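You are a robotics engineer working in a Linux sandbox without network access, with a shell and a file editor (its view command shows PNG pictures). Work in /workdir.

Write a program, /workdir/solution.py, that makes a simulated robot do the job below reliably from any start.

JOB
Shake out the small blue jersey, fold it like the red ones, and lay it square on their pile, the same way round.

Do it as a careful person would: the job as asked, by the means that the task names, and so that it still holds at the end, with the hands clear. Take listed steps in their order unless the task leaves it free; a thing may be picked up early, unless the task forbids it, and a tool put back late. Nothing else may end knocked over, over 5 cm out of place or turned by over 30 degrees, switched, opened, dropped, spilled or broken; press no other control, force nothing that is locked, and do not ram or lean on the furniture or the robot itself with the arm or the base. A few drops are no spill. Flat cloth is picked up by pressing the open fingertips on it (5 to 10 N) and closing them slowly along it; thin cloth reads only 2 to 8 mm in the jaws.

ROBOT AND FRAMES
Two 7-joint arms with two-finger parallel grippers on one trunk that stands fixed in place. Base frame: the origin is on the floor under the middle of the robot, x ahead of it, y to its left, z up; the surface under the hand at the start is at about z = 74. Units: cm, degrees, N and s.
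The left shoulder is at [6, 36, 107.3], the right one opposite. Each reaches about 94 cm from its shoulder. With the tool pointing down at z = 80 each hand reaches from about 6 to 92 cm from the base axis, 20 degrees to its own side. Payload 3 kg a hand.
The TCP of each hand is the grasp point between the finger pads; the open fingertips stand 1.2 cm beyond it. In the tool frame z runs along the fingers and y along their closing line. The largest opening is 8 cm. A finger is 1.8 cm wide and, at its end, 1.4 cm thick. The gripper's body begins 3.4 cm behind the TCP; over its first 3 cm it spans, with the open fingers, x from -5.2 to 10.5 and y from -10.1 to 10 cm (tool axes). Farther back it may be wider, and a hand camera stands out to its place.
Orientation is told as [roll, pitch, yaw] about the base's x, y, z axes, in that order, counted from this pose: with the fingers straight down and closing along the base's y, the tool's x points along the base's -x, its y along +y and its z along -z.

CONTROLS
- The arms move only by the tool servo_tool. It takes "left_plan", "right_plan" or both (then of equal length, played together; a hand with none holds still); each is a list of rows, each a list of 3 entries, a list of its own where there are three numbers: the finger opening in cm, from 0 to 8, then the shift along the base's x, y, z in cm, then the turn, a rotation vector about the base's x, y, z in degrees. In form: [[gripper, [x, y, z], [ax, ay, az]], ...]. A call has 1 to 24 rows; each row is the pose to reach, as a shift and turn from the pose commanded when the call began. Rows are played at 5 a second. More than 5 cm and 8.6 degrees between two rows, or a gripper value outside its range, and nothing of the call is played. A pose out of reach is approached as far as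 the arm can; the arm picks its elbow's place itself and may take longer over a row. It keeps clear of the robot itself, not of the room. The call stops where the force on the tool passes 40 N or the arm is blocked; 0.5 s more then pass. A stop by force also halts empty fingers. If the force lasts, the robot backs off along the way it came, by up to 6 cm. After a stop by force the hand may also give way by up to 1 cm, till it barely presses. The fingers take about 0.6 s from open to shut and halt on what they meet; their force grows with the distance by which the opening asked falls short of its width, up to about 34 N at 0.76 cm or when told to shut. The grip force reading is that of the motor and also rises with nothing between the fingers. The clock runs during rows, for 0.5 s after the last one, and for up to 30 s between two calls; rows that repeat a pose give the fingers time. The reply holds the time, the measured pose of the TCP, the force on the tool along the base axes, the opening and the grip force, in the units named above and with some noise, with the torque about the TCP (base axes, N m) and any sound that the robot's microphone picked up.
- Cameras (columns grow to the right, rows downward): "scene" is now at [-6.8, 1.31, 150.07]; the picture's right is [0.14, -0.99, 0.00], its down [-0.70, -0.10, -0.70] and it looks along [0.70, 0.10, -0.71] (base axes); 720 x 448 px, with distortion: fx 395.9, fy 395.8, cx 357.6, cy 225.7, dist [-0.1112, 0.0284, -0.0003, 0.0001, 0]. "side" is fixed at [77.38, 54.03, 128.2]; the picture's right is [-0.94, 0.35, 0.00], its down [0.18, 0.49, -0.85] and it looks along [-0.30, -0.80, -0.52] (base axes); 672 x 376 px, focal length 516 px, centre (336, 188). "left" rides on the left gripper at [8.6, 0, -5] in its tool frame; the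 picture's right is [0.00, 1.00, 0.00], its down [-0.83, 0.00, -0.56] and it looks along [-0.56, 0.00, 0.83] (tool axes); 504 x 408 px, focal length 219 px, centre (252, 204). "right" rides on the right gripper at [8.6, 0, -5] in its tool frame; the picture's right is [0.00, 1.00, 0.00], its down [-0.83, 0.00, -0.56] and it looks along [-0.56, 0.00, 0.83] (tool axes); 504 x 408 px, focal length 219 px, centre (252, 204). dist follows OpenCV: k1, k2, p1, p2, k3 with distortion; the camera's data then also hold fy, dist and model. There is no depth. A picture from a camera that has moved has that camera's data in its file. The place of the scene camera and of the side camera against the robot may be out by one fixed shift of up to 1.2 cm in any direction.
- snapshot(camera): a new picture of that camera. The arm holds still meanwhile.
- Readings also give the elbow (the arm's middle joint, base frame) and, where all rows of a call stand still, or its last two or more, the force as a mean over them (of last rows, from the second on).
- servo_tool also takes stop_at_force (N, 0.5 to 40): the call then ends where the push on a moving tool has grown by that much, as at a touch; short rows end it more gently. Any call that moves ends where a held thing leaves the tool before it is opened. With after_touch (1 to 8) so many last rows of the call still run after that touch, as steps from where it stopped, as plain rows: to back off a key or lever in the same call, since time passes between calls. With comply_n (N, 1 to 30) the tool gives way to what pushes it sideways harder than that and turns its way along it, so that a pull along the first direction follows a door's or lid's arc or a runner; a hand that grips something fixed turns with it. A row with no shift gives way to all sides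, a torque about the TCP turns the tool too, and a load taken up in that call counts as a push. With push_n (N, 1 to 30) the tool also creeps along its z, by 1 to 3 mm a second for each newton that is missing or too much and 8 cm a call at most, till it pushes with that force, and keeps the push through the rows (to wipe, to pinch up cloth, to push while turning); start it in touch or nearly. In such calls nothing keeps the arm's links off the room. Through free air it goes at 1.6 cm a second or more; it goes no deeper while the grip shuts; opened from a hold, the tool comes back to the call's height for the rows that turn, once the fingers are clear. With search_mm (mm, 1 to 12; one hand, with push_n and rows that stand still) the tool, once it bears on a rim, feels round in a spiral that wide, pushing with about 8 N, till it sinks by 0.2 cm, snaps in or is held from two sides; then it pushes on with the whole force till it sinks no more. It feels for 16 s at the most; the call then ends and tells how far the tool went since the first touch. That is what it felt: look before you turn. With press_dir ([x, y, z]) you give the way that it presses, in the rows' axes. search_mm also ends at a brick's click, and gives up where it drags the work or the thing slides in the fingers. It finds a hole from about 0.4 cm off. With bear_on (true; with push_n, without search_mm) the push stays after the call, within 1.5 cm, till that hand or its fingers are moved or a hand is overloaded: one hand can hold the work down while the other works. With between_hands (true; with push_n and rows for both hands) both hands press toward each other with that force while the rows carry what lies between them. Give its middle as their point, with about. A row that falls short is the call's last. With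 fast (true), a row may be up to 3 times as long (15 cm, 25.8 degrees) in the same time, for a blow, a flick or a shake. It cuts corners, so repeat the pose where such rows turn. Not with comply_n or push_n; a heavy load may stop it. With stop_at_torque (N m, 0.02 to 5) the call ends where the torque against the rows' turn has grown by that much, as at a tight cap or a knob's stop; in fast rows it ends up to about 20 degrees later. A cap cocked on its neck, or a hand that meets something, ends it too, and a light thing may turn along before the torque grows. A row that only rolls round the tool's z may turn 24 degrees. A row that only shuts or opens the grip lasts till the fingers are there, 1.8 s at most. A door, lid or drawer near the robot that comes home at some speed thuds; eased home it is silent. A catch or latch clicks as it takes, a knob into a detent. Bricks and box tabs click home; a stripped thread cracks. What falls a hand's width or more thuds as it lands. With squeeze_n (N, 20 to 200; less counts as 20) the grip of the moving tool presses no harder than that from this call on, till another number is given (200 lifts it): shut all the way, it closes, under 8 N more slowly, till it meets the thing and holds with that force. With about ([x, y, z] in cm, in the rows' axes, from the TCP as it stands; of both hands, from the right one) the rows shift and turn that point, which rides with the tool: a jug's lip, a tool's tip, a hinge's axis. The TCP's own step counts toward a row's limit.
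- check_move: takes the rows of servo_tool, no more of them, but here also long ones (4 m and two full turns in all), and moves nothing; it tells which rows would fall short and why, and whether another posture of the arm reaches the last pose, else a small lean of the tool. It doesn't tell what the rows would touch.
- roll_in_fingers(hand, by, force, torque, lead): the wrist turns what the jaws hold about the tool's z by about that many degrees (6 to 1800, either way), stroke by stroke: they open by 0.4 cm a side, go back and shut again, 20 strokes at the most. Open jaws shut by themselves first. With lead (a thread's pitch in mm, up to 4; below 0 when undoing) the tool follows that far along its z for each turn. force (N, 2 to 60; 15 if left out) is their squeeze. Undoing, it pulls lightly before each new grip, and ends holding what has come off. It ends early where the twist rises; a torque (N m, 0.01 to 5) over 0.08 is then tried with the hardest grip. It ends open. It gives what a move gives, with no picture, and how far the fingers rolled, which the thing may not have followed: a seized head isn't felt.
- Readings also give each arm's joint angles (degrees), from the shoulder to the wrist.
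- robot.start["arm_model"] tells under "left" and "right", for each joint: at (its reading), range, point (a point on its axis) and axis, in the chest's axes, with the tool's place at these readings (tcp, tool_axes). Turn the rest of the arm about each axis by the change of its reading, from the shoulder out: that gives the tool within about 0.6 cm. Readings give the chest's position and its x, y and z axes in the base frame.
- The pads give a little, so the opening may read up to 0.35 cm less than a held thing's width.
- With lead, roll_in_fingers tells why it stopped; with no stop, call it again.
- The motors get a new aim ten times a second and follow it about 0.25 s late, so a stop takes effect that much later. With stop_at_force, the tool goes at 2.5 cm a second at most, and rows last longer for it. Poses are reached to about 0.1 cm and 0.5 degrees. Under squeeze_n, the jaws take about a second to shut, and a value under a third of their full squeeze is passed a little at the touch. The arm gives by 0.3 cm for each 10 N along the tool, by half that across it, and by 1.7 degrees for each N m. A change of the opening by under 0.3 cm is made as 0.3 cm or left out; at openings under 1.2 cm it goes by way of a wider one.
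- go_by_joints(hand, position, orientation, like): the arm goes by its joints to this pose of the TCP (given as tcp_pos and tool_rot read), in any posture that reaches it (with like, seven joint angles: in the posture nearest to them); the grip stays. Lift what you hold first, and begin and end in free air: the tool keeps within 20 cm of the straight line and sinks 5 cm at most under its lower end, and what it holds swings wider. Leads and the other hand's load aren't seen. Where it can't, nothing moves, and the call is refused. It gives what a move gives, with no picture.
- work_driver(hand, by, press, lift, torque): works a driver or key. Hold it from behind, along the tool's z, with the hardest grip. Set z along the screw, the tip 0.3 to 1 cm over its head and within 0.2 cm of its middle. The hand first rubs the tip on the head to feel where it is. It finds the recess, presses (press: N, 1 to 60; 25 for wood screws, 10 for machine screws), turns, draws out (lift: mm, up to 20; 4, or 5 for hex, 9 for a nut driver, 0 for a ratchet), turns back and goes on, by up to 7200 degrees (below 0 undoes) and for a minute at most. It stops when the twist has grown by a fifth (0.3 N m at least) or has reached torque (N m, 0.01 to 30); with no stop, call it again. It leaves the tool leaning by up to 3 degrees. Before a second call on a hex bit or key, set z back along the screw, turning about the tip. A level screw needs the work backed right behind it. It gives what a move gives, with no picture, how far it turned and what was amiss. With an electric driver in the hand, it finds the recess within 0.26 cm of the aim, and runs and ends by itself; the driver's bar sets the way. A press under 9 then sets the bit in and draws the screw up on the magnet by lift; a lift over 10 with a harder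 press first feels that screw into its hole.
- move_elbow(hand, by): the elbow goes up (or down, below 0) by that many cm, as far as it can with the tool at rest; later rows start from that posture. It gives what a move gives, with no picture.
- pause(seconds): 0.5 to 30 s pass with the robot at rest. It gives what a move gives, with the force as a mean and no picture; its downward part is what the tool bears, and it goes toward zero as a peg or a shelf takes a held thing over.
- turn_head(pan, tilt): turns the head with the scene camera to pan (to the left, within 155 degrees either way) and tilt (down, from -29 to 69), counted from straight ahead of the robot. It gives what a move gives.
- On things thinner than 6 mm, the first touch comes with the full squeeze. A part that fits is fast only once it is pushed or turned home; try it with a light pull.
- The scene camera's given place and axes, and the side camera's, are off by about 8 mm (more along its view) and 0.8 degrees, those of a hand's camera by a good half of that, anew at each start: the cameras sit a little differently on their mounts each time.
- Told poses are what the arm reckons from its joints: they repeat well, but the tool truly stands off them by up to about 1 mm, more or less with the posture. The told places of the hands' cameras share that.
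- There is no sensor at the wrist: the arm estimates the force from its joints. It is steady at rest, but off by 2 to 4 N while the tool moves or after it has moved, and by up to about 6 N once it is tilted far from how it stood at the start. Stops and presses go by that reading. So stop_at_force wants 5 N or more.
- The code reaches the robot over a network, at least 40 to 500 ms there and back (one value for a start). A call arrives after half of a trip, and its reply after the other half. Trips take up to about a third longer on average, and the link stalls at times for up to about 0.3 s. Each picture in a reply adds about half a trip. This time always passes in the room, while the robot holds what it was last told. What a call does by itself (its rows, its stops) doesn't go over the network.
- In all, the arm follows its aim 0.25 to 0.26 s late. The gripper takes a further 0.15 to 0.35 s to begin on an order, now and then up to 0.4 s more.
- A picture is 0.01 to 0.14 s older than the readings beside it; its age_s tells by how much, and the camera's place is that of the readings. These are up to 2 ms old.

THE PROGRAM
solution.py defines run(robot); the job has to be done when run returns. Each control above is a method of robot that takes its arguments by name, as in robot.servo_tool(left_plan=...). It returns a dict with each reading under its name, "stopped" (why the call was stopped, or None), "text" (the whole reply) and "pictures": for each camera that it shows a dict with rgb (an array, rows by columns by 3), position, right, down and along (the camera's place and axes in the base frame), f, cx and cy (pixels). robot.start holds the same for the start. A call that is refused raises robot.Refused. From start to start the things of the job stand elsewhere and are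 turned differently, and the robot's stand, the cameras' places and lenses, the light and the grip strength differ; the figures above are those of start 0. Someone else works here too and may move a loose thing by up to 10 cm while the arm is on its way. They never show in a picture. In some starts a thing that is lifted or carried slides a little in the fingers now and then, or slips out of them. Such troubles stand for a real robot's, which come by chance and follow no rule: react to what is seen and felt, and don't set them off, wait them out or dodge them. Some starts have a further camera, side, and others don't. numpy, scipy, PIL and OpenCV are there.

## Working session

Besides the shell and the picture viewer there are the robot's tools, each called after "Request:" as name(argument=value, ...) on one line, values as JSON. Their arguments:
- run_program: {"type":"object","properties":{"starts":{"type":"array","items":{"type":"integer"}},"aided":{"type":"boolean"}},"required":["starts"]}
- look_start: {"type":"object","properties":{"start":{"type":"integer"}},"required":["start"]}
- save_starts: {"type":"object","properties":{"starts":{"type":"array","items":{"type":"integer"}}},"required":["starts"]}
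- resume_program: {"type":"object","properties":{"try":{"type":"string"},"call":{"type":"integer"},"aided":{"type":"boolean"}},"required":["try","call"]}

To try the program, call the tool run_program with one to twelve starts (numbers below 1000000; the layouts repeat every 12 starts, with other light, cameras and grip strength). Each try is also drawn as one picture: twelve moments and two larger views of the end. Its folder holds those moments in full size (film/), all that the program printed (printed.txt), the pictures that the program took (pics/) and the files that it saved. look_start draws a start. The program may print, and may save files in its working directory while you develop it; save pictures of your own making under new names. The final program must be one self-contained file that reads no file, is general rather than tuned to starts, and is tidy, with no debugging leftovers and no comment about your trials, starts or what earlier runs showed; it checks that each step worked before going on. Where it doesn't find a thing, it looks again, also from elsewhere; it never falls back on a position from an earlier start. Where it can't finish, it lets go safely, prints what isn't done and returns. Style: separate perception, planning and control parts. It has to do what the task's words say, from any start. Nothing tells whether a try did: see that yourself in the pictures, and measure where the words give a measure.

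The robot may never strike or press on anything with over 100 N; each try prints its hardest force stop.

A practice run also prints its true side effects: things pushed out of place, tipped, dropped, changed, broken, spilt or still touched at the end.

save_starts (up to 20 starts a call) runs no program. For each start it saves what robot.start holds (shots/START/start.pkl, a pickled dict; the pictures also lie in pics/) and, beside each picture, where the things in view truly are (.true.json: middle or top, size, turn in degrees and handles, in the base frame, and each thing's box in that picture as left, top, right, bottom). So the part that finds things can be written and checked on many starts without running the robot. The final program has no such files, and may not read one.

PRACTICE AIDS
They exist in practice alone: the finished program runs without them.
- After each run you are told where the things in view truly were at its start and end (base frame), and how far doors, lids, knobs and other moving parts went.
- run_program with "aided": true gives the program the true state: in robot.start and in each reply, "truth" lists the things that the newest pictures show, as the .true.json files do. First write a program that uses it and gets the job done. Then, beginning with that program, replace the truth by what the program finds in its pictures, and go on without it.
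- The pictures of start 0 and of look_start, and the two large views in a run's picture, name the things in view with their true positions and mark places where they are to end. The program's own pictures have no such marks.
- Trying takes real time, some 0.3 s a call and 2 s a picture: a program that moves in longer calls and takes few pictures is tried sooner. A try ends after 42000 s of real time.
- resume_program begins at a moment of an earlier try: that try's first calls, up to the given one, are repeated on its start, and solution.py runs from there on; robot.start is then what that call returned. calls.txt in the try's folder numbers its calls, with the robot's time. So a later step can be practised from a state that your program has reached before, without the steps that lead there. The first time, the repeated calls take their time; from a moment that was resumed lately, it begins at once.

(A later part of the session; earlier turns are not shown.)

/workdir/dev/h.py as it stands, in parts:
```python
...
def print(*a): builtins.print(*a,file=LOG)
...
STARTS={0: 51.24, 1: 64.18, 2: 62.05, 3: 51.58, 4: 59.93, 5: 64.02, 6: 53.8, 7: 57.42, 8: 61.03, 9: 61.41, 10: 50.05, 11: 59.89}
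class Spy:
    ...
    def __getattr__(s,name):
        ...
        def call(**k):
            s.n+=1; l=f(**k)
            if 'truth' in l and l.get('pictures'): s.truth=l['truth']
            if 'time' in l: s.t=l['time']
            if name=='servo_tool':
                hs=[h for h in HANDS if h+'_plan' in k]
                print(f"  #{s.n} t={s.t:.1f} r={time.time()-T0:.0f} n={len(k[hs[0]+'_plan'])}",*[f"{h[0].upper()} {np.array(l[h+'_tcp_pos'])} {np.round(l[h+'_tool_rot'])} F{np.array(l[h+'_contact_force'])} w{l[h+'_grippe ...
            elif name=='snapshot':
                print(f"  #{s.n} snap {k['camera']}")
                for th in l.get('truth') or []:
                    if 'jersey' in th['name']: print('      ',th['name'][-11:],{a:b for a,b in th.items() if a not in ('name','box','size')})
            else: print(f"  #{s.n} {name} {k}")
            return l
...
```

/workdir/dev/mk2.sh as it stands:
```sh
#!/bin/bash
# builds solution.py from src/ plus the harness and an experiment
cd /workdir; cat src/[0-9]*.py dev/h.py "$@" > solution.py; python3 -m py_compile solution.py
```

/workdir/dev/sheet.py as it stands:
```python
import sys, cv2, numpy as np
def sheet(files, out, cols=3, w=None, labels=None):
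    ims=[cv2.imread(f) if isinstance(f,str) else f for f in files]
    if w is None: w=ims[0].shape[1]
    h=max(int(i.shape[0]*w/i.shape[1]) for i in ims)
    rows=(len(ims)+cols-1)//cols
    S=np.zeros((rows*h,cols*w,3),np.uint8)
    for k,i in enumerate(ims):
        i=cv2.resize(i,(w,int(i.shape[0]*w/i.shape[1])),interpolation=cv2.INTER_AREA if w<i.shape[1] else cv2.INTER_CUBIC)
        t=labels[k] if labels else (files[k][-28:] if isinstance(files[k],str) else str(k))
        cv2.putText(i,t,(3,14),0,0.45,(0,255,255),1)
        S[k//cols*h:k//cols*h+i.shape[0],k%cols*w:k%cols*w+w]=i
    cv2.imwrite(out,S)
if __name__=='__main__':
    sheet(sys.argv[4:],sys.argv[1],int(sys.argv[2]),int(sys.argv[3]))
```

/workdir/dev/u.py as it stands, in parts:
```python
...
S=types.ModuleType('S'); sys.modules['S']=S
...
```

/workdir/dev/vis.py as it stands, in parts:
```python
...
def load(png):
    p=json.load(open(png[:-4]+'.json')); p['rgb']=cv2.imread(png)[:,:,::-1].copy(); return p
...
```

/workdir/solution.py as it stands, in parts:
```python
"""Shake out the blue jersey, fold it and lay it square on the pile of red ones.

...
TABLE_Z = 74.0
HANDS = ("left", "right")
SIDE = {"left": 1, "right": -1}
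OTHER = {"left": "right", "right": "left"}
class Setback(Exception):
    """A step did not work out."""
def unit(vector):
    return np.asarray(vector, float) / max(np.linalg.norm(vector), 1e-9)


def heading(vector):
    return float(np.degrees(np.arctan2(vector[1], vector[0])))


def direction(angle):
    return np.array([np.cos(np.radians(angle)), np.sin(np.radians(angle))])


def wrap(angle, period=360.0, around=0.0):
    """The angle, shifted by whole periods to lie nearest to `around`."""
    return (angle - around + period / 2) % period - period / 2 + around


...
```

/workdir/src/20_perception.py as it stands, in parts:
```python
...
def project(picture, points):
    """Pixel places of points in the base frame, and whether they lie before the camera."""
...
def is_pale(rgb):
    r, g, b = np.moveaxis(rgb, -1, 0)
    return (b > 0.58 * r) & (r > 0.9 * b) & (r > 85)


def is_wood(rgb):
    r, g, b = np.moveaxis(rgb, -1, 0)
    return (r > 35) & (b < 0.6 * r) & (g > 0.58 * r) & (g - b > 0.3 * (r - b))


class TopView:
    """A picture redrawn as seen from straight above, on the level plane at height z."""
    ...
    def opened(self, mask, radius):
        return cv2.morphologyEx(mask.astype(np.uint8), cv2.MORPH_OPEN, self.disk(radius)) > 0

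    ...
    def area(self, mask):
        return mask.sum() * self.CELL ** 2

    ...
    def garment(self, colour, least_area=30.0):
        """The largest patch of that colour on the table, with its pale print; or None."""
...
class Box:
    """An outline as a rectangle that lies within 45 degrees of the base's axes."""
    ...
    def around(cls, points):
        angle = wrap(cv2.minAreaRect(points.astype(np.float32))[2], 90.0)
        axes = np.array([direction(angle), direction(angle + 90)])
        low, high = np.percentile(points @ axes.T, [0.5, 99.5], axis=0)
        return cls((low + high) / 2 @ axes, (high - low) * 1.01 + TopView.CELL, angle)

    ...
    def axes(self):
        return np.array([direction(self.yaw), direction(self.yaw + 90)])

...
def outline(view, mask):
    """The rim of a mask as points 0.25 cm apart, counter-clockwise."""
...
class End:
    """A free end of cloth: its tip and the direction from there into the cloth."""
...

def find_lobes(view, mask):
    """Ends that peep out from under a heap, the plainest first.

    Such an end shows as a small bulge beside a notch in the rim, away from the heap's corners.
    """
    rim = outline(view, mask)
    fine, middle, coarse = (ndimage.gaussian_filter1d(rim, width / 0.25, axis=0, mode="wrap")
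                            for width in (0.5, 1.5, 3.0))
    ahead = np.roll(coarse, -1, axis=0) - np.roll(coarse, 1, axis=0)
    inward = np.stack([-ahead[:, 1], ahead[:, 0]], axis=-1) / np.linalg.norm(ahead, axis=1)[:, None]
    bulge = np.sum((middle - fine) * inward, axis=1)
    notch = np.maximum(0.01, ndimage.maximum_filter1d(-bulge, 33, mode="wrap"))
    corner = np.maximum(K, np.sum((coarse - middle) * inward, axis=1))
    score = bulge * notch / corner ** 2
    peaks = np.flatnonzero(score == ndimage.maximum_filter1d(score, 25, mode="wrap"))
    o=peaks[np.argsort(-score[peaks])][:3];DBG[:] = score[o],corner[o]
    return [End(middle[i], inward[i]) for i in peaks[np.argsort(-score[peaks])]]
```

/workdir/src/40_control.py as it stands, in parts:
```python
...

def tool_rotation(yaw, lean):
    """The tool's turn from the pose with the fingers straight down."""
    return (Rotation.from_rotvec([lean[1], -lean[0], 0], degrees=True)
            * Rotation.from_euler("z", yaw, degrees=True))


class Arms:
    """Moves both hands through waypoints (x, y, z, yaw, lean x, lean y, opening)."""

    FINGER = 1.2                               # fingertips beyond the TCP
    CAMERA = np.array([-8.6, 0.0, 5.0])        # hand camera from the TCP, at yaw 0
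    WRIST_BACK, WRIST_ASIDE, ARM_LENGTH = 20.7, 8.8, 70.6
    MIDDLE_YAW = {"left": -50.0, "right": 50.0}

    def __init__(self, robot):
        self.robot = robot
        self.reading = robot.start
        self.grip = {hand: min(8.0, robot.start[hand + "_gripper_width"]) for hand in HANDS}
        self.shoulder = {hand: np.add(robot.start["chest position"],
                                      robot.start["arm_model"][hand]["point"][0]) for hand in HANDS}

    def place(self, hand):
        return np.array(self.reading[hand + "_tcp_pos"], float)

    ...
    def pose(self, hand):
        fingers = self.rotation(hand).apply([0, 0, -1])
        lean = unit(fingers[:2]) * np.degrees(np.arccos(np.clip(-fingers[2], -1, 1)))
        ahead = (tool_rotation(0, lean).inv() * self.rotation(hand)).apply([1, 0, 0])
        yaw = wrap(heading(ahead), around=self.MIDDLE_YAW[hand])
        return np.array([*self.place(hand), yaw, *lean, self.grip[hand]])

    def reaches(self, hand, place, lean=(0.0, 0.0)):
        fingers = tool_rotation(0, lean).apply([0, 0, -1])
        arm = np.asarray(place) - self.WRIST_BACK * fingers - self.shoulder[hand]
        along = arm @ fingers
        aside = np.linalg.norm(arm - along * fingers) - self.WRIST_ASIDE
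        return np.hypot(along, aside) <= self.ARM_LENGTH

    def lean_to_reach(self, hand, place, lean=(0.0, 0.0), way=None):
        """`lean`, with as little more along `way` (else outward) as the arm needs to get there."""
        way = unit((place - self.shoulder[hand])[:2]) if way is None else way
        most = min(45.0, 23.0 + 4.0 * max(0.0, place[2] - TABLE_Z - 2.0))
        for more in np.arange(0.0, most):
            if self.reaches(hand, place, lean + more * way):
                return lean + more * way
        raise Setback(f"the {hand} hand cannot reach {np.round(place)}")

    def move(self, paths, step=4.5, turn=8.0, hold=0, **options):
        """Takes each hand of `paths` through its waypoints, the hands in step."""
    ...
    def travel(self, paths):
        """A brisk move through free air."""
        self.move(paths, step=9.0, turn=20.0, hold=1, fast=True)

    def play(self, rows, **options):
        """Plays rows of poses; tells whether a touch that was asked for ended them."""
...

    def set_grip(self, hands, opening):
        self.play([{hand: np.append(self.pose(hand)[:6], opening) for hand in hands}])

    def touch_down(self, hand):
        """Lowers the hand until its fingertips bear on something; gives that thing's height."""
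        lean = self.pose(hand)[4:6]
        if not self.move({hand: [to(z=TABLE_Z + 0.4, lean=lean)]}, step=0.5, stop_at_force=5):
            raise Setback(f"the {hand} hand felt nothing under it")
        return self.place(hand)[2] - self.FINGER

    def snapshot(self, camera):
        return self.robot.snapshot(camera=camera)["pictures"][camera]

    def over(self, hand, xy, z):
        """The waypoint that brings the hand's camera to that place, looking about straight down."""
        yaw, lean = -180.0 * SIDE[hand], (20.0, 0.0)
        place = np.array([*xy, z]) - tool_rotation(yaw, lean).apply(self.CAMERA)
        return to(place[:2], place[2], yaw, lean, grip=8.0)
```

```bash
cd /workdir; python3 - <<'E'
s=open('src/20_perception.py').read()
a=s.index('def find_lobes')
s=s[:a]+'''def find_lobes(view, mask):
    """Ends that peep out from under a heap, the plainest first.

    Such an end shows as a small bulge beside a notch in the rim, away from the heap's corners.
    """
    rim = outline(view, mask)
    fine, middle, coarse = (ndimage.gaussian_filter1d(rim, width / 0.25, axis=0, mode="wrap")
                            for width in (0.5, 1.5, 3.0))
    ahead = np.roll(coarse, -1, axis=0) - np.roll(coarse, 1, axis=0)
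    inward = np.stack([-ahead[:, 1], ahead[:, 0]], axis=-1) / np.linalg.norm(ahead, axis=1)[:, None]
    bulge = np.sum((middle - fine) * inward, axis=1)
    bend = np.sum((coarse - middle) * inward, axis=1)
    notch = np.maximum(0.01, ndimage.maximum_filter1d(-bulge, 33, mode="wrap"))
    score = bulge * notch / np.maximum(0.6, bend) ** 2
    peaks = np.flatnonzero(score == ndimage.maximum_filter1d(score, 25, mode="wrap"))
    lobes = []
    for peak in peaks[np.argsort(-score[peaks])]:
        near = np.arange(peak - 5, peak + 6) % len(rim)
        crest = near[np.argmax(bend[near])]
        lobes.append(End(middle[crest], inward[crest]))
    return lobes


def find_end(points, how_far_out):
    """The end of a strip of cloth, at the points that lie farthest out."""
    tip = points[how_far_out > how_far_out.max() - 1.5].mean(axis=0)
    for _ in range(3):
        near = points[np.linalg.norm(points - tip, axis=1) < 8]
        inward = unit(near.mean(axis=0) - tip)
        depth = (near - tip) @ inward
        rim = np.percentile(depth, 2)
        last = depth < rim + 2.5
        tip = near[last].mean(axis=0) + (rim - depth[last].mean()) * inward
    return End(tip, inward)


def find_table_edge(view, y):
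    """The x of the table's near edge, about that y."""
    strip = np.abs(view.xy[0, :, 1] - y) < 12
    bare = is_wood(view.rgb)[:, strip].mean(axis=1) > 0.25
    runs, _ = ndimage.label(bare)
    return view.xy[runs == np.argmax(np.bincount(runs)[1:]) + 1, 0, 0].min()


def print_area(view, mask):
    """How much of the pale print shows on a garment."""
    return view.area(view.opened(is_pale(view.rgb) & mask, 0.3))


def find_hem_corners(points, down=(1.0, 0.0)):
    """The two corners at the end that `down` points to, by the hand on their side."""
    left = np.array([-down[1], down[0]])
    along, across = points @ down, points @ left
    points = points[along > np.percentile(along, 99) - 8]
    corners = {}
    for hand in HANDS:
        out = points @ unit(down + SIDE[hand] * left)
        corners[hand] = points[out > out.max() - 0.3].mean(axis=0)
    return corners


@dataclass
class Body:
    """The frame of a jersey that lies flat: the middle of its collar, and the way to its hem."""

    collar: np.ndarray
    down: np.ndarray
    length: float

    @classmethod
    def find(cls, points):
        corners = find_hem_corners(points)
        hem = (corners["left"] + corners["right"]) / 2
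        body = cls(hem, direction(heading(corners["left"] - corners["right"]) - 90), 0.0)
        u, v = body.local(points)
        middles = [body.at(-back, np.mean(np.percentile(v[np.abs(u + back) < 0.5], [1, 99])))
                   for back in np.arange(2.0, 15.0) if np.any(np.abs(u + back) < 0.5)]
        down = unit(body.down + unit(middles[0] - middles[-1]))
        return cls(np.mean(middles, axis=0), down, 0.0).remeasured(points)

    @property
    def left(self):
        return np.array([-self.down[1], self.down[0]])

    def at(self, u, v):
        return self.collar + u * self.down + v * self.left

    def local(self, points):
        return (points - self.collar) @ self.down, (points - self.collar) @ self.left

    def remeasured(self, points):
        """The same middle line, with the collar and the hem where the points have them."""
        u, v = self.local(points)
        ends = [np.percentile(u[(side * v > 3.5) & (side * v < 7)], [0.4, 99.6]) for side in (1, -1)]
        first, last = np.mean(ends, axis=0)
        return Body(self.at(first, 0), self.down, last - first)

    def edge(self, points, side, first, last):
        """The v of the cloth's edge on that side, between two u."""
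        u, v = self.local(points)
        edges = [np.max(side * v[np.abs(u - at) < 0.5], initial=0) for at in np.arange(first, last)]
        return side * float(np.median(edges))

    def find_cuff(self, points, side):
        """The end of the sleeve that lies off the body on that side, or None."""
        u, v = self.local(points)
        sleeve = (side * v > 16) | ((side * v > 0) & (u < -2))
        if sleeve.sum() * TopView.CELL ** 2 < 20:
            return None
        return find_end(points[side * v > 0], np.where(sleeve, np.hypot(u - 9, v - side * 12), 0)[side * v > 0])

'''
s=s.replace("        along, across = points @ down, points @ left\n","").replace("    along, across = points @ down, points @ left\n","    along = points @ down\n")
open('src/20_perception.py','w').write(s)

s=open('src/40_control.py').read()
a=s.index('def to('); b=s.index('def tool_rotation')
s=s[:a]+s[b:]
a=s.index('def tool_rotation'); b=s.index('class Arms')
s=s[:a]+s[b:]
s=s.replace('''    def touch_down(self, hand):
        """Lowers the hand until its fingertips bear on something; gives that thing's height."""
        lean = self.pose(hand)[4:6]
        if not self.move({hand: [to(z=TABLE_Z + 0.4, lean=lean)]}, step=0.5, stop_at_force=5):
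            raise Setback(f"the {hand} hand felt nothing under it")
        return self.place(hand)[2] - self.FINGER
''','''    def touch_down(self, hand):
        """Lowers the hand until its fingertips bear on something; gives that thing's height."""
        if not self.move({hand: [to(z=TABLE_Z + 0.4)]}, step=0.5, stop_at_force=5):
            raise Setback(f"the {hand} hand felt nothing under it")
        return self.place(hand)[2] - FINGER

    def level_lean(self, hand, spot):
        """The lean that reaches a spot on the table with both fingertips equally low."""
        way = direction(spot.yaw)
        way = way * np.sign(way @ (spot.xy - self.shoulder[hand][:2]))
        return self.lean_to_reach(hand, np.array([*spot.xy, TABLE_Z + FINGER]), spot.lean, way)

    def pinch(self, spots, top=TABLE_Z + 1.0):
        """Presses the open fingertips on the cloth at each hand's spot and closes them along it."""
        self.travel({hand: [to(spot.xy, top + 9, spot.yaw, self.level_lean(hand, spot), spot.opening)]
                     for hand, spot in spots.items()})
        self.move({hand: [to(z=top + FINGER + 0.5, lean=self.level_lean(hand, spot))]
                   for hand, spot in spots.items()})
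        for hand in spots:
            self.touch_down(hand)
        pressed = {hand: self.place(hand)[2] - 0.2 for hand in spots}
        self.move({hand: [to(z=pressed[hand]), to(grip=0.0)] for hand in spots})

    def holds(self, hand):
        return self.grip[hand] == 0 and self.reading[hand + "_gripper_width"] > 0.12

    def carry(self, paths, **options):
        """A move with cloth in the hands, which must still be there afterwards."""
        self.move(paths, **options)
        for hand in paths:
            if self.grip[hand] == 0 and not self.holds(hand):
                raise Setback(f"the {hand} hand holds no cloth")

    def release(self, hands, opening=3.0, rise=7.0):
        self.move({hand: [to(grip=opening), to(z=self.place(hand)[2] + rise)] for hand in hands})
''')
s=s.replace('''    def set_grip(self, hands, opening):
        self.play([{hand: np.append(self.pose(hand)[:6], opening) for hand in hands}])

''','')
s=s.replace("    FINGER = 1.2                               # fingertips beyond the TCP\n","")
s=s.replace('''    MIDDLE_YAW = {"left": -50.0, "right": 50.0}
''','').replace("self.MIDDLE_YAW","MIDDLE_YAW")
s=s.replace("if self.reaches(hand, place, lean + more * way):\n                return lean + more * way","if self.reaches(hand, place, np.add(lean, more * way)):\n                return np.add(lean, more * way)")
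open('src/40_control.py','w').write(s)
E
cat > src/30_planning.py <<'E'

# ============================================================================ planning

FINGER = 1.2                                   # the fingertips stand so far beyond the TCP
ON_CLOTH = TABLE_Z + FINGER + 0.3              # TCP height with the fingertips on flat cloth
MIDDLE_YAW = {"left": -50.0, "right": 50.0}    # each wrist turns about 150 degrees either way
UPRIGHT = (0.0, 0.0)


def to(xy=None, z=None, yaw=None, lean=None, grip=None):
    """A waypoint; what is left out stays as it was.  `lean` tips the fingers toward (x, y)."""
    x, y = (None, None) if xy is None else xy
    lean_x, lean_y = (None, None) if lean is None else lean
    return np.array([x, y, z, yaw, lean_x, lean_y, grip], float)


def tool_rotation(yaw, lean):
    """The tool's turn from the pose with the fingers straight down."""
    return (Rotation.from_rotvec([lean[1], -lean[0], 0], degrees=True)
            * Rotation.from_euler("z", yaw, degrees=True))


def wrist_yaw(hand, yaw):
    """That yaw within the wrist's range, else the one that closes the fingers along the same line."""
    yaw = wrap(yaw, around=MIDDLE_YAW[hand])
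    return yaw if abs(yaw - MIDDLE_YAW[hand]) < 150 else wrap(yaw, 180.0, MIDDLE_YAW[hand])


@dataclass
class Spot:
    """Where and how a hand pinches."""

    xy: np.ndarray
    yaw: float
    opening: float
    lean: tuple = UPRIGHT


def across_end(hand, end, depth):
    """A pinch that gathers an end of cloth from both its sides."""
    return Spot(end.at(depth), wrist_yaw(hand, heading(end.inward)), 3.5)


def side_by_side(hand, xy, down, opening):
    """A pinch that closes along `down`, the wrist leaning away from the other hand's."""
    yaw = heading(down) - 90 * SIDE[hand]
    return Spot(xy, yaw, opening, tuple(10 * direction(yaw)))


def park(hand, middle):
    return to((52.0, middle + 36.0 if hand == "left" else middle - 30.0), 106.0, -90.0 * SIDE[hand], UPRIGHT)


def both(middle, half_span, points):
    """The same path of (x, z) for both hands, left and right of a middle line."""
    return {hand: [to((x, middle + SIDE[hand] * half_span), z, lean=UPRIGHT) for x, z in points]
            for hand in HANDS}


def plan_push(hand, pile, way, distance, laden):
    """Waypoints (through the air, at the pile, away) that push the pile along `way` from behind.

    With a garment on the pile the hand leans back, so that only its fingertips meet the lowest jersey.
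    """
    tip = 38.0 if laden else 0.0
    lean = tip * way
    yaw = wrist_yaw(hand, heading(way) + (0 if way[0] < -0.7 else 180))
    ahead = 0.9 * np.cos(np.radians(tip)) + FINGER * np.sin(np.radians(tip))
    contact = pile.centre - way * (np.abs(pile.axes @ way) @ pile.size / 2 + 0.4 + ahead)
    z = TABLE_Z + (2.2 if laden else 2.9)
    start, end = contact - 1.5 * way, contact + distance * way
    return ([to(start, TABLE_Z + 18, yaw, lean, 8.0), to(z=z + 5)],
            [to(z=z), to(contact), to(end)],
            [to(end - 2.5 * way, z + 0.5), to(z=TABLE_Z + 18)])

E
cat > src/50_job.py <<'E'

P = dict(hem_yaw=90, hem_w=3.0, hem_in=1.8, shake=1, cuff="along", back=(26, 1), corner="v", corner_v=5.0,
         col_u=1.8, col_v=6.3, col_w=3.0, comb=0, col_end=1.5, tr_in=1.5, tr_w=4.0, tr_h=8.0)


class Job:
    """The steps of the job, each with its own look and check."""

    def __init__(self, robot):
        self.robot = robot
        self.arms = Arms(robot)
        self.middle = 0.0                      # the y at which the jersey is worked on
        self.near = self.pile = self.pile_top = self.home = None
        self.body = self.scene_shift = None

    # ---- looking

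    def look(self, xy, height, z=TABLE_Z + 0.4, hand="right"):
        """A top view from that hand's camera, so high above a place on the table."""
        paths = {hand: [self.arms.over(hand, xy, TABLE_Z + height)]}
        if self.arms.grip[OTHER[hand]] > 0:
            paths[OTHER[hand]] = [park(OTHER[hand], self.middle)]
        self.arms.travel(paths)
        return TopView(self.arms.snapshot(hand), z, xy)

    def search(self, colour, name):
        """Roughly where the thing of that colour lies, by the head's camera."""
        for pan in (None, -25, 25, 0):
            if pan is not None:
                self.arms.travel({hand: [to(z=self.arms.place(hand)[2] + 3)] for hand in HANDS})
                self.arms.reading = self.robot.turn_head(pan=pan, tilt=45)
            view = TopView(self.arms.snapshot("scene"), TABLE_Z + 2, (68, 0), (38, 75))
            mask = view.garment(colour, 80)
            if mask is not None:
                return view.xy[mask].mean(axis=0)
        raise Setback(f"the {name} is not to be seen")

    def see(self, colour, name, xy, height, z=TABLE_Z + 0.4):
        """The top view and mask of a garment about that place; if it is not there, it is sought."""
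        for _ in range(3):
            view = self.look(xy, height, z)
            mask = view.garment(colour)
            if mask is None:
                self.arms.travel({hand: [park(hand, self.middle)] for hand in HANDS})
                xy = self.search(colour, name)
            elif np.all(view.seen[ndimage.binary_dilation(mask)]):
                return view, mask
            else:
                xy, height = view.xy[mask].mean(axis=0), min(height + 6, 48)
        raise Setback(f"the {name} is not to be seen whole")

    def see_jersey(self, xy, height, z=TABLE_Z + 0.4):
        return self.see(is_blue, "blue jersey", xy, height, z)

    def see_pile(self, xy):
        view, mask = self.see(is_red, "pile", xy, 34, self.pile_top - 1.4)
        self.pile = Box.around(view.xy[mask])
        return self.pile

    def survey(self):
        self.arms.travel({hand: [park(hand, 2.0)] for hand in HANDS})
        self.arms.reading = self.robot.turn_head(pan=0, tilt=45)
        heap, pile = self.search(is_blue, "blue jersey"), self.search(is_red, "pile")
        view, mask = self.see(is_red, "pile", pile, 34, TABLE_Z + 4)
        pile = view.xy[mask].mean(axis=0)
        self.arms.travel({"right": [to(pile, TABLE_Z + 12, 120, UPRIGHT)]})
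        self.pile_top = self.arms.touch_down("right")
        self.arms.move({"right": [to(z=self.pile_top + 8)]})
        self.see_pile(pile)
        self.middle = max(0.0, self.pile.centre[1] + 44.5)
        self.near = max(38.0, find_table_edge(self.look((52, heap[1]), 45, TABLE_Z), heap[1]) + 5)
        print('survey', self.pile, self.pile_top, self.middle, self.near)
        return heap

    # ---- shaking out

    def trail(self, hand):
        """Hangs the jersey from that hand with its lowest end trailing; gives that end and the length."""
        side, other = SIDE[hand], OTHER[hand]
        last = self.middle + (40 if hand == "left" else -28)
        for height in (54, 40, 27):
            self.arms.carry({hand: [to(z=max(self.arms.place(hand)[2], TABLE_Z + 22)),
                                    to((52, last - side * 40), TABLE_Z + height + 10, -90 * side, UPRIGHT),
                                    to((52, last), TABLE_Z + height, lean=UPRIGHT)]})
            view = self.look((54, last - side * 28), 34, hand=other)
            mask = view.garment(is_blue, 15)
            if mask is not None:
                points = view.xy[mask]
                end = find_end(points, -side * points[:, 1])
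                trailing = side * (last - end.tip[1])
                print('trail', height, trailing, end)
                if trailing > 12:
                    return end, height + trailing
            self.arms.travel({other: [park(other, self.middle + 8 * SIDE[other])]})
        raise Setback("no end of the jersey trails on the table")

    def take_cuffs(self, heap):
        """Takes the lowest end with the free hand until both hands hold a cuff."""
        view, mask = self.see_jersey(heap, 26)
        hand = "right"
        self.arms.pinch({hand: across_end(hand, find_lobes(view, mask)[0], 1.3)}, TABLE_Z + 2.5)
        for _ in range(4):
            end, length = self.trail(hand)
            self.arms.pinch({OTHER[hand]: across_end(OTHER[hand], end, 2.5)})
            if length > 66:
                return
            self.arms.move({hand: [to(grip=4.0)]})
            self.arms.travel({hand: [park(hand, self.middle)]})
            hand = OTHER[hand]
        raise Setback("the cuffs were not found")

    def shake_out(self):
        """Stretches the jersey between its cuffs, shakes it and draws it onto the table, hem away."""
        span, near = 33.0, self.near
        self.arms.carry({hand: [to((58, self.middle + SIDE[hand] * span), 120, -90 * SIDE[hand], UPRIGHT)]
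                         for hand in HANDS})
        if P['shake']:
            self.arms.carry(both(self.middle, span, [(58, 108), (58, 108), (58, 120), (58, 120)] * 3), step=13, fast=True)
        self.arms.carry(both(self.middle, span, [(near + 34, 108), (near + 32, 104), (near + 6, 80), (near, 77.5)]))
        self.arms.release(HANDS, 4.0)

    def lay_flat(self):
        """Lifts the jersey by its hem corners and lays it out from the collar on."""
        view, mask = self.see_jersey((self.near + 16, self.middle), 44)
        corners = find_hem_corners(view.xy[mask])
        across = corners["left"] - corners["right"]
        print('hem', corners, np.linalg.norm(across))
        if not 19 < np.linalg.norm(across) < 30:
            raise Setback("the hem does not lie straight")
        down, left = direction(heading(across) - 90), unit(across)
        spots = {hand: Spot(corners[hand] - P['hem_in'] * down - 1.6 * SIDE[hand] * left,
                            heading(down) - P['hem_yaw'] * SIDE[hand], P['hem_w']) for hand in HANDS}
        self.arms.pinch(spots)
        span = np.linalg.norm(spots["left"].xy - spots["right"].xy) / 2
        x = self.near + 5
        paths = both(self.middle, span, [(np.mean([s.xy[0] for s in spots.values()]), 78), (x, 96), (x, 112), (x + 1, 108),
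                                         (x + 31, 79), (x + 35, 76.5)])
        for hand in HANDS:
            yaw = -P['hem_yaw'] * SIDE[hand]
            paths[hand][1][3] = yaw
            end = Spot(np.array([x + 36, self.middle + SIDE[hand] * span]), yaw, 0)
            paths[hand].append(to(end.xy, ON_CLOTH, lean=self.arms.level_lean(hand, end)))
        self.arms.carry(paths)
        self.arms.release(HANDS, P['hem_w'])

    # ---- folding

    def fold_sleeves(self):
        """Spreads both sleeves, then folds each over the back together with its side of the body."""
        view, mask = self.see_jersey((self.near + 25, self.middle), 45)
        points = view.xy[mask]
        body = self.body = Body.find(points)
        scene = TopView(self.arms.snapshot("scene"), TABLE_Z + 0.4, body.at(16, 0))
        shift = points.mean(axis=0) - scene.xy[scene.garment(is_blue)].mean(axis=0)
        cuffs = {hand: body.find_cuff(points, SIDE[hand]) for hand in HANDS}
        print('flat', body, shift, cuffs, 'print', print_area(view, mask), 'area', view.area(mask))
        if None in cuffs.values():
            raise Setback("a sleeve is hidden")
        ahead = heading(body.down)
        if P['cuff'] == "along":
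            self.arms.pinch({hand: Spot(cuff.at(2.0), wrap(heading(cuff.inward) + 90, 180.0, ahead + 20 * SIDE[hand]), 3.0)
                             for hand, cuff in cuffs.items()}, TABLE_Z + 1.5)
            rest, over = -32, 25
        else:
            self.arms.pinch({hand: across_end(hand, cuff, 2.5) for hand, cuff in cuffs.items()}, TABLE_Z + 1.5)
            rest, over = -122, -90
        self.arms.carry({hand: [to(z=ON_CLOTH + 3.5),
                                to(body.at(6, SIDE[hand] * 34), ON_CLOTH + 3, ahead + SIDE[hand] * (rest + 40), UPRIGHT),
                                to(body.at(21.4, SIDE[hand] * 32.3), ON_CLOTH + 2, ahead + SIDE[hand] * rest, UPRIGHT)]
                         for hand in HANDS})
        width = self.pile.size[1] + 0.4
        target = width / 2
        for hand in HANDS:
            side = SIDE[hand]
            reach = 4.0
            self.arms.carry({hand: [to(body.at(21.4, side * 22), ON_CLOTH + 13, lean=UPRIGHT),
                                    to(body.at(21.4, side * 10), ON_CLOTH + 17, ahead + side * (rest + over) / 2, UPRIGHT),
                                    to(body.at(21.4, -side * reach), ON_CLOTH + 5, ahead + side * over, UPRIGHT)]}, step=3.5, turn=8.4)
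            for _ in range(4):
                scene = TopView(self.arms.snapshot("scene"), TABLE_Z + 1.0, body.at(16, 0))
                edge = side * body.edge(scene.xy[scene.garment(is_blue)] + shift, side, 5, 13)
                print('fold', hand, reach, edge, target)
                if edge < target + 0.35 or reach >= 14:
                    break
                reach = min(14, reach + 1.5 * (edge - target))
                self.arms.carry({hand: [to(body.at(21.4, -side * reach), ON_CLOTH + 4)]}, step=2)
            target = width - edge
            u, v = P['back']
            self.arms.carry({hand: [to(body.at((21.4 + u) / 2, -side * (reach + v) / 2), ON_CLOTH + 5),
                                    to(body.at(u, -side * v), ON_CLOTH + 1.5)]}, step=3)
            self.arms.release([hand], 3.5)
            if hand == "left":
                self.arms.travel({hand: [park(hand, self.middle)]})

    def fold_hem_corners(self):
        view, mask = self.see_jersey(self.body.at(20, 0), 36, TABLE_Z + 0.8)
        points = view.xy[mask]
        body = self.body = self.body.remeasured(points)
        corners = find_hem_corners(points, body.down)
        middle = sum(body.edge(points, side, 5, 15) for side in (1, -1)) / 2
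        print('strip', body, middle, [[round(body.edge(points, s, u, u + 3), 1) for u in range(1, 35, 4)] for s in (1, -1)], [body.local(c) for c in corners.values()])
        ahead = heading(body.down)
        turn = dict(v=180, d=45, u=90)[P['corner']]
        for hand in HANDS:
            side = SIDE[hand]
            u, v = body.local(corners[hand])
            u, v = u - 2.0, v - side * 1.5
            if hand == "left":
                self.arms.travel({"right": [park("right", self.middle)]})
            self.arms.pinch({hand: Spot(body.at(u, v), ahead - side * turn, 3.0)}, TABLE_Z + 1.5)
            end = middle + side * P['corner_v']
            self.arms.carry({hand: [to(body.at(u, v - side * 2), ON_CLOTH + 3), to(body.at(u, end + side), ON_CLOTH + 2.5),
                                    to(body.at(u, end), ON_CLOTH + 0.9)]}, step=2.5)
            self.arms.move({hand: [to(grip=2.5), to(body.at(u, end - side * 1.5), ON_CLOTH + 1.5), to(z=ON_CLOTH + 8)]})
            if hand == "left":
                self.arms.travel({hand: [park(hand, self.middle)]})

    def fold_in_half(self):
        """Carries the collar over onto the hem, which turns the front up."""
        view, mask = self.see_jersey(self.body.at(20, 0), 36, TABLE_Z + 0.8)
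        points = view.xy[mask]
        body = self.body = self.body.remeasured(points)
        middle = sum(body.edge(points, side, 5, 15) for side in (1, -1)) / 2
        print('strip2', body, middle, [[round(body.edge(points, s, u, u + 3), 1) for u in range(1, 35, 4)] for s in (1, -1)])
        v = {hand: middle + SIDE[hand] * P['col_v'] for hand in HANDS}
        spots = {hand: side_by_side(hand, body.at(P['col_u'], v[hand]), body.down, P['col_w']) for hand in HANDS}
        self.arms.pinch(spots, TABLE_Z + 2.0)
        end = body.length - P['col_u'] + 1.8 - P['col_end']
        radius = (end - P['col_u']) / 2
        arc = [(P['col_u'] + radius * (1 - np.cos(a)), 1.8 * a / np.pi + 0.85 * radius * np.sin(a)) for a in np.radians([30, 60, 90, 120, 150, 180])]
        self.arms.carry({hand: [to(body.at(u, v[hand]), ON_CLOTH + h, lean=spots[hand].lean) for u, h in arc] for hand in HANDS}, step=3.5)
        self.arms.move({hand: [to(grip=2.5), to(body.at(end + 4, v[hand]), ON_CLOTH + (0.7 if P['comb'] else 2.2)), to(z=ON_CLOTH + 9)] for hand in HANDS}, step=2.5)

    def see_packet(self, xy, z=TABLE_Z + 1.2):
        view, mask = self.see_jersey(xy, 32, z)
        packet = Box.around(view.xy[mask])
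        print('packet', packet, 'fill', view.area(mask) / packet.size.prod(), 'print', print_area(view, mask))
        return packet

    # ---- stacking

    def push_pile(self, hand, axis, goal, laden=False):
        """Pushes the pile along one of its axes until it is level with `goal`."""
        axis = self.home.axes[axis]
        distance = (goal - self.pile.centre) @ axis
        way = axis * np.sign(distance)
        near, push, away = plan_push(hand, self.pile, way, abs(distance), laden)
        self.arms.travel({hand: near, OTHER[hand]: [park(OTHER[hand], 0.0)]})
        self.arms.move({hand: push}, step=3.0)
        self.arms.move({hand: away})
        self.pile = Box(self.pile.centre + distance * axis, self.pile.size, self.home.yaw)

    def fetch_pile(self, packet):
        """Brings the pile to where both hands reach it, just before the folded jersey."""
        self.home = self.see_pile(self.pile.centre)
        dock = packet.at(-packet.size[0] / 2 - 4 - self.pile.size[0] / 2, 0)
        self.push_pile("right", 0, dock)
        self.see_pile(self.pile.centre)
        self.push_pile("right", 1, dock)
        self.see_pile(self.pile.centre)
        print('dock', dock, self.pile)

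    def draw_onto_pile(self, packet):
        """Draws the folded jersey up onto the pile, fold first."""
        pile, half = self.pile, packet.size[0] / 2
        spots = {hand: side_by_side(hand, packet.at(P['tr_in'] - half, SIDE[hand] * 6.3), packet.axes[0], P['tr_w']) for hand in HANDS}
        self.arms.pinch(spots, TABLE_Z + 4.0)
        top = self.pile_top + FINGER
        paths = {}
        for hand in HANDS:
            end = pile.at(P['tr_in'] - half, SIDE[hand] * 6.3)
            way = unit(end - spots[hand].xy)
            paths[hand] = [to(spots[hand].xy + way, ON_CLOTH + 4), to(spots[hand].xy + 4 * way, ON_CLOTH + P['tr_h']),
                           to(end - 3 * way, top + 3, pile.yaw - 90 * SIDE[hand]), to(end, top + 0.8)]
        self.arms.carry(paths, step=2.5)
        self.arms.release(HANDS, P['tr_w'])

    def return_pile(self):
        self.push_pile("left", 1, self.home.centre, laden=True)
        self.push_pile("right", 0, self.home.centre, laden=True)

    def do(self):
        heap = self.survey()
        self.take_cuffs(heap)
        self.shake_out()
        self.lay_flat()
        self.fold_sleeves()
        self.fold_hem_corners()
        self.fold_in_half()
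        packet = self.see_packet(self.body.at(0.75 * self.body.length, 0))
        self.fetch_pile(packet)
        self.draw_onto_pile(self.see_packet(packet.centre))
        self.see_packet(self.pile.centre, self.pile_top + 1.2)
        self.return_pile()
        self.see_packet(self.pile.centre, self.pile_top + 1.2)
        self.arms.travel({hand: [park(hand, 0.0)] for hand in HANDS})
E
python3 - <<'E'
s=open('/workdir/dev/h.py').read()
s=s.replace("""g{l[h+'_gripper_force']}" for h in hs]""","""g{l[h+'_gripper_force']}"+(f" J{np.round(l[h+'_joint angles'])} E{np.round(l[h+'_elbow'])}" if s.joints else '') for h in hs]""").replace("s.t=0","s.t=0; s.joints=False")
open('/workdir/dev/h.py','w').write(s)
E
cat > dev/e8.py <<'E'
def run(robot):
    k=min(STARTS,key=lambda i:abs(STARTS[i]-robot.start['left_tcp_pos'][0])); robot=Spy(robot); robot.joints=True
    try: go(robot,k)
    except Exception:
        import traceback; print(traceback.format_exc())
def go(robot,k):
    j=Job(robot); heap=j.survey(); a=j.arms
    j.home=j.see_pile(j.pile.centre)
    dock=np.array([j.near+11,heap[1]-27])
    j.push_pile('right',0,dock); print('pile',j.see_pile(j.pile.centre),dock)
    if dock[1]>j.pile.centre[1]+5: j.push_pile('right',1,dock); print('pile',j.see_pile(j.pile.centre),dock)
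    j.push_pile('left',1,j.home.centre,True); a.snapshot('side'); a.snapshot('scene')
    j.push_pile('right',0,j.home.centre,True); a.snapshot('side'); print('pile',j.see_pile(j.pile.centre),j.home)
E
dev/mk2.sh dev/e8.py; python3 -m pyflakes solution.py 2>/dev/null | head
```

```text
(no output)
```

```bash
cd /workdir; python3 - <<'E'
exec(open('/workdir/dev/u.py').read())
ims=[]
for i,h in ((3,'right'),(3,'left'),(8,'right'),(11,'left')):
    p=load(sorted(glob.glob(f'runs/009_start{i}/pics/*_scene.png'))[1]); 
    tcp=np.array([55,-28,112] if h=='right' else [55,40,112.]); s=-1 if h=='right' else 1
    c,r,_=S.project(p,tcp+[0,0,5]); c,r=int(c),int(r); k=6; c0,r0=max(0,c-70),max(0,r-60)
    im=cv2.resize(p['rgb'][r0:r0+110,c0:c0+140,::-1],None,fx=k,fy=k,interpolation=cv2.INTER_CUBIC)
    for q in [(0,0,0),(0,10.5*s,3.4),(0,-5.2*s,3.4),(0,10.5*s,6.4),(0,-5.2*s,6.4),(0,8.6*s,5)]:
        a,b,_=S.project(p,tcp+q); cv2.circle(im,(int((a-c0)*k),int((b-r0)*k)),4,(0,0,255),-1)
    ims.append(im)
sheet(ims,'/workdir/view/a.png',2,840)
E
```

```text
(no output)
```

View /workdir/view/a.png

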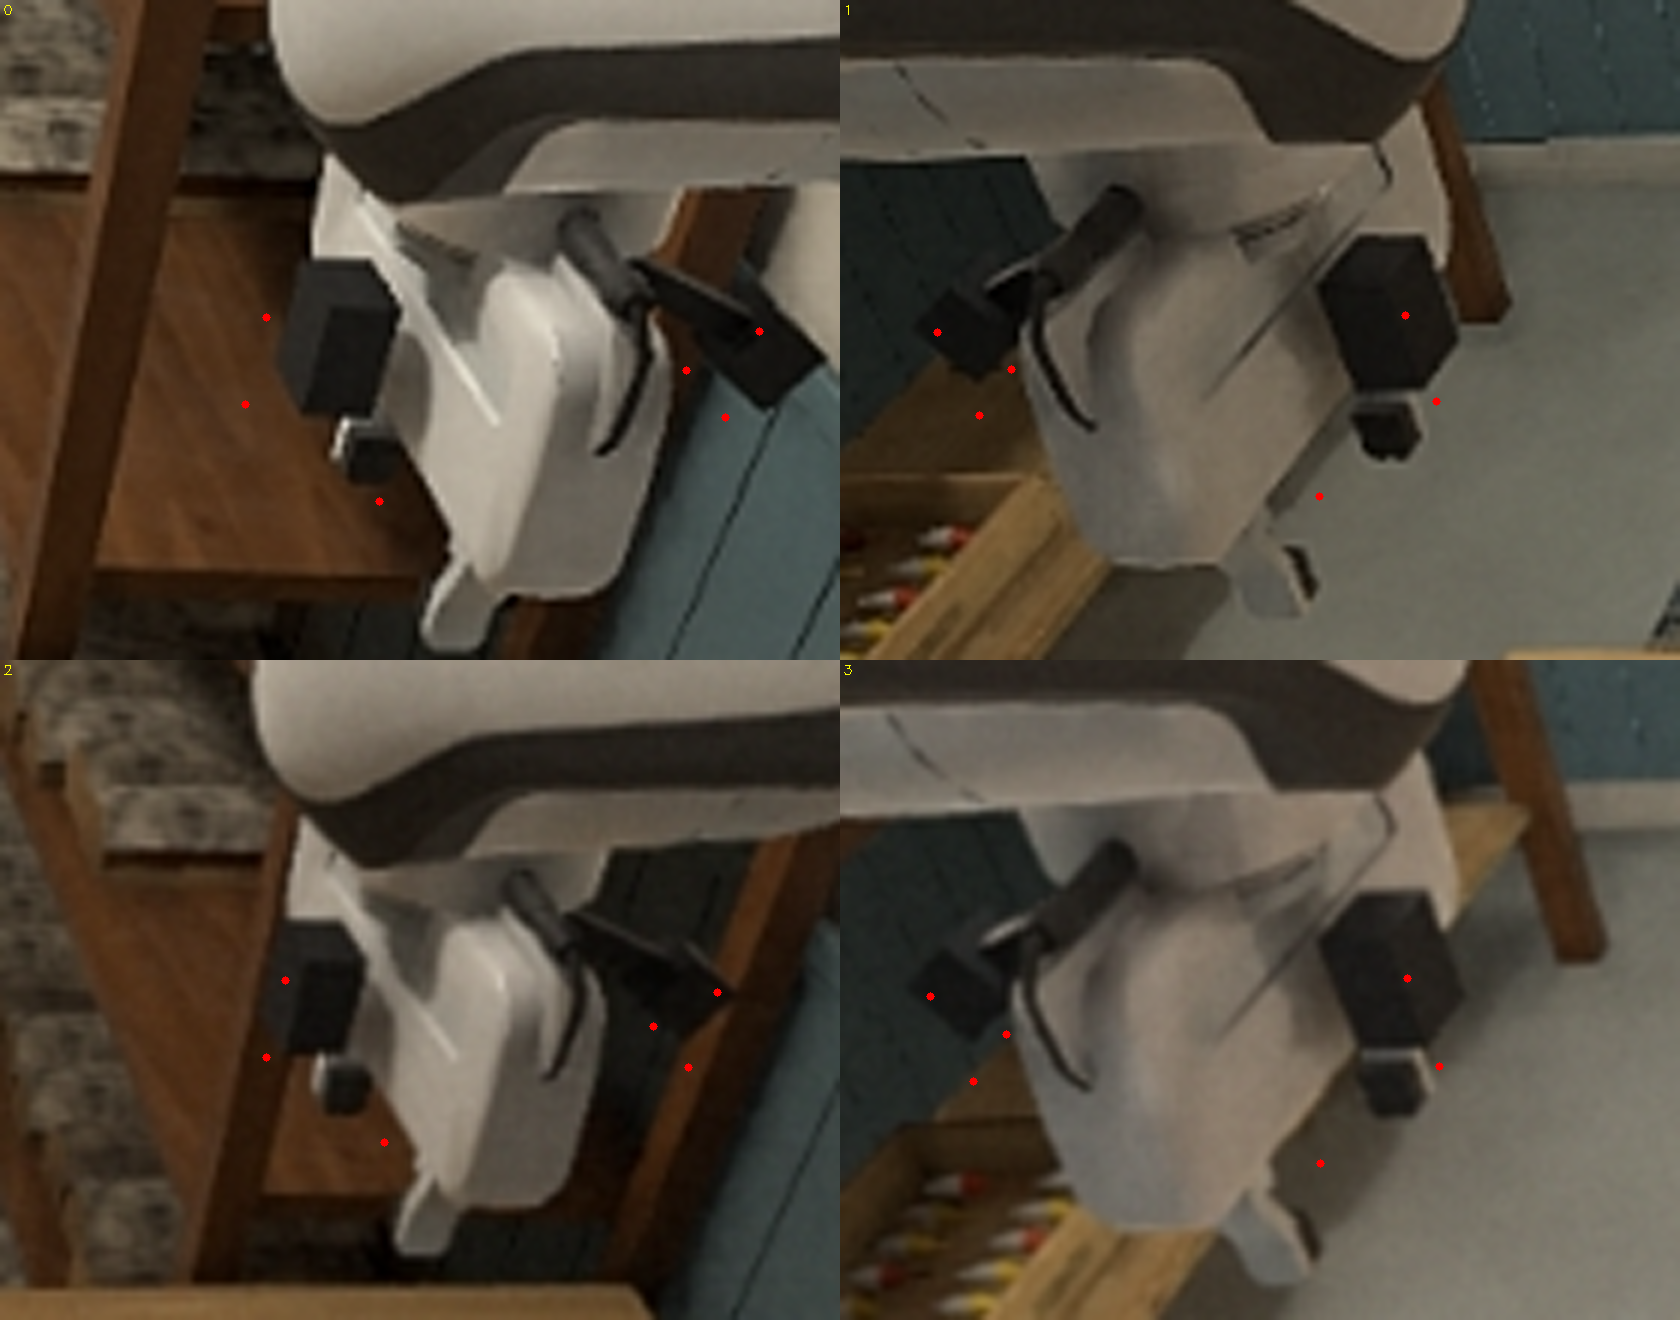

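```bash
cd /workdir; python3 - <<'E'
s=open('src/30_planning.py').read()
a=s.index('def plan_push')
s=s[:a]+'''def plan_push(hand, pile, way, distance, laden, reaches):
    """Waypoints (through the air, at the pile, away) that push the pile along `way` from behind.

    With a garment on the pile the hand leans back, so that only its fingertips meet the lowest
    jersey.  The hand's camera is kept over the pile where the room behind it is tight.
    """
    tip = 30.0 if laden else 0.0
    lean = tip * way
    yaw = wrist_yaw(hand, heading(way) + (0 if laden or way[0] < -0.7 else 180))
    ahead = 0.9 * np.cos(np.radians(tip)) + FINGER * np.sin(np.radians(tip))
    contact = pile.centre - way * (np.abs(pile.axes @ way) @ pile.size / 2 + 0.5 + ahead)
    z = TABLE_Z + 2.8
    while laden and distance > 0 and not reaches(hand, [*(contact + distance * way), z], lean):
        distance -= 0.25
    start, end = contact - 1.5 * way, contact + distance * way
    return ([to(start, TABLE_Z + 18, yaw, lean, 8.0), to(z=z + 7)],
            [to(z=z, lean=lean), to(contact, lean=lean), to(end, lean=lean)],
            [to(end - 2.5 * way, z + 0.5), to(z=TABLE_Z + 18)], distance)

'''
open('src/30_planning.py','w').write(s)
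s=open('src/50_job.py').read()
s=s.replace("near, push, away = plan_push(hand, self.pile, way, abs(distance), laden)","near, push, away, distance = plan_push(hand, self.pile, way, abs(distance), laden, self.arms.reaches)").replace("self.pile.centre + distance * axis","self.pile.centre + distance * way")
open('src/50_job.py','w').write(s)
E
dev/mk2.sh dev/e8.py
```

```text
(no output)
```

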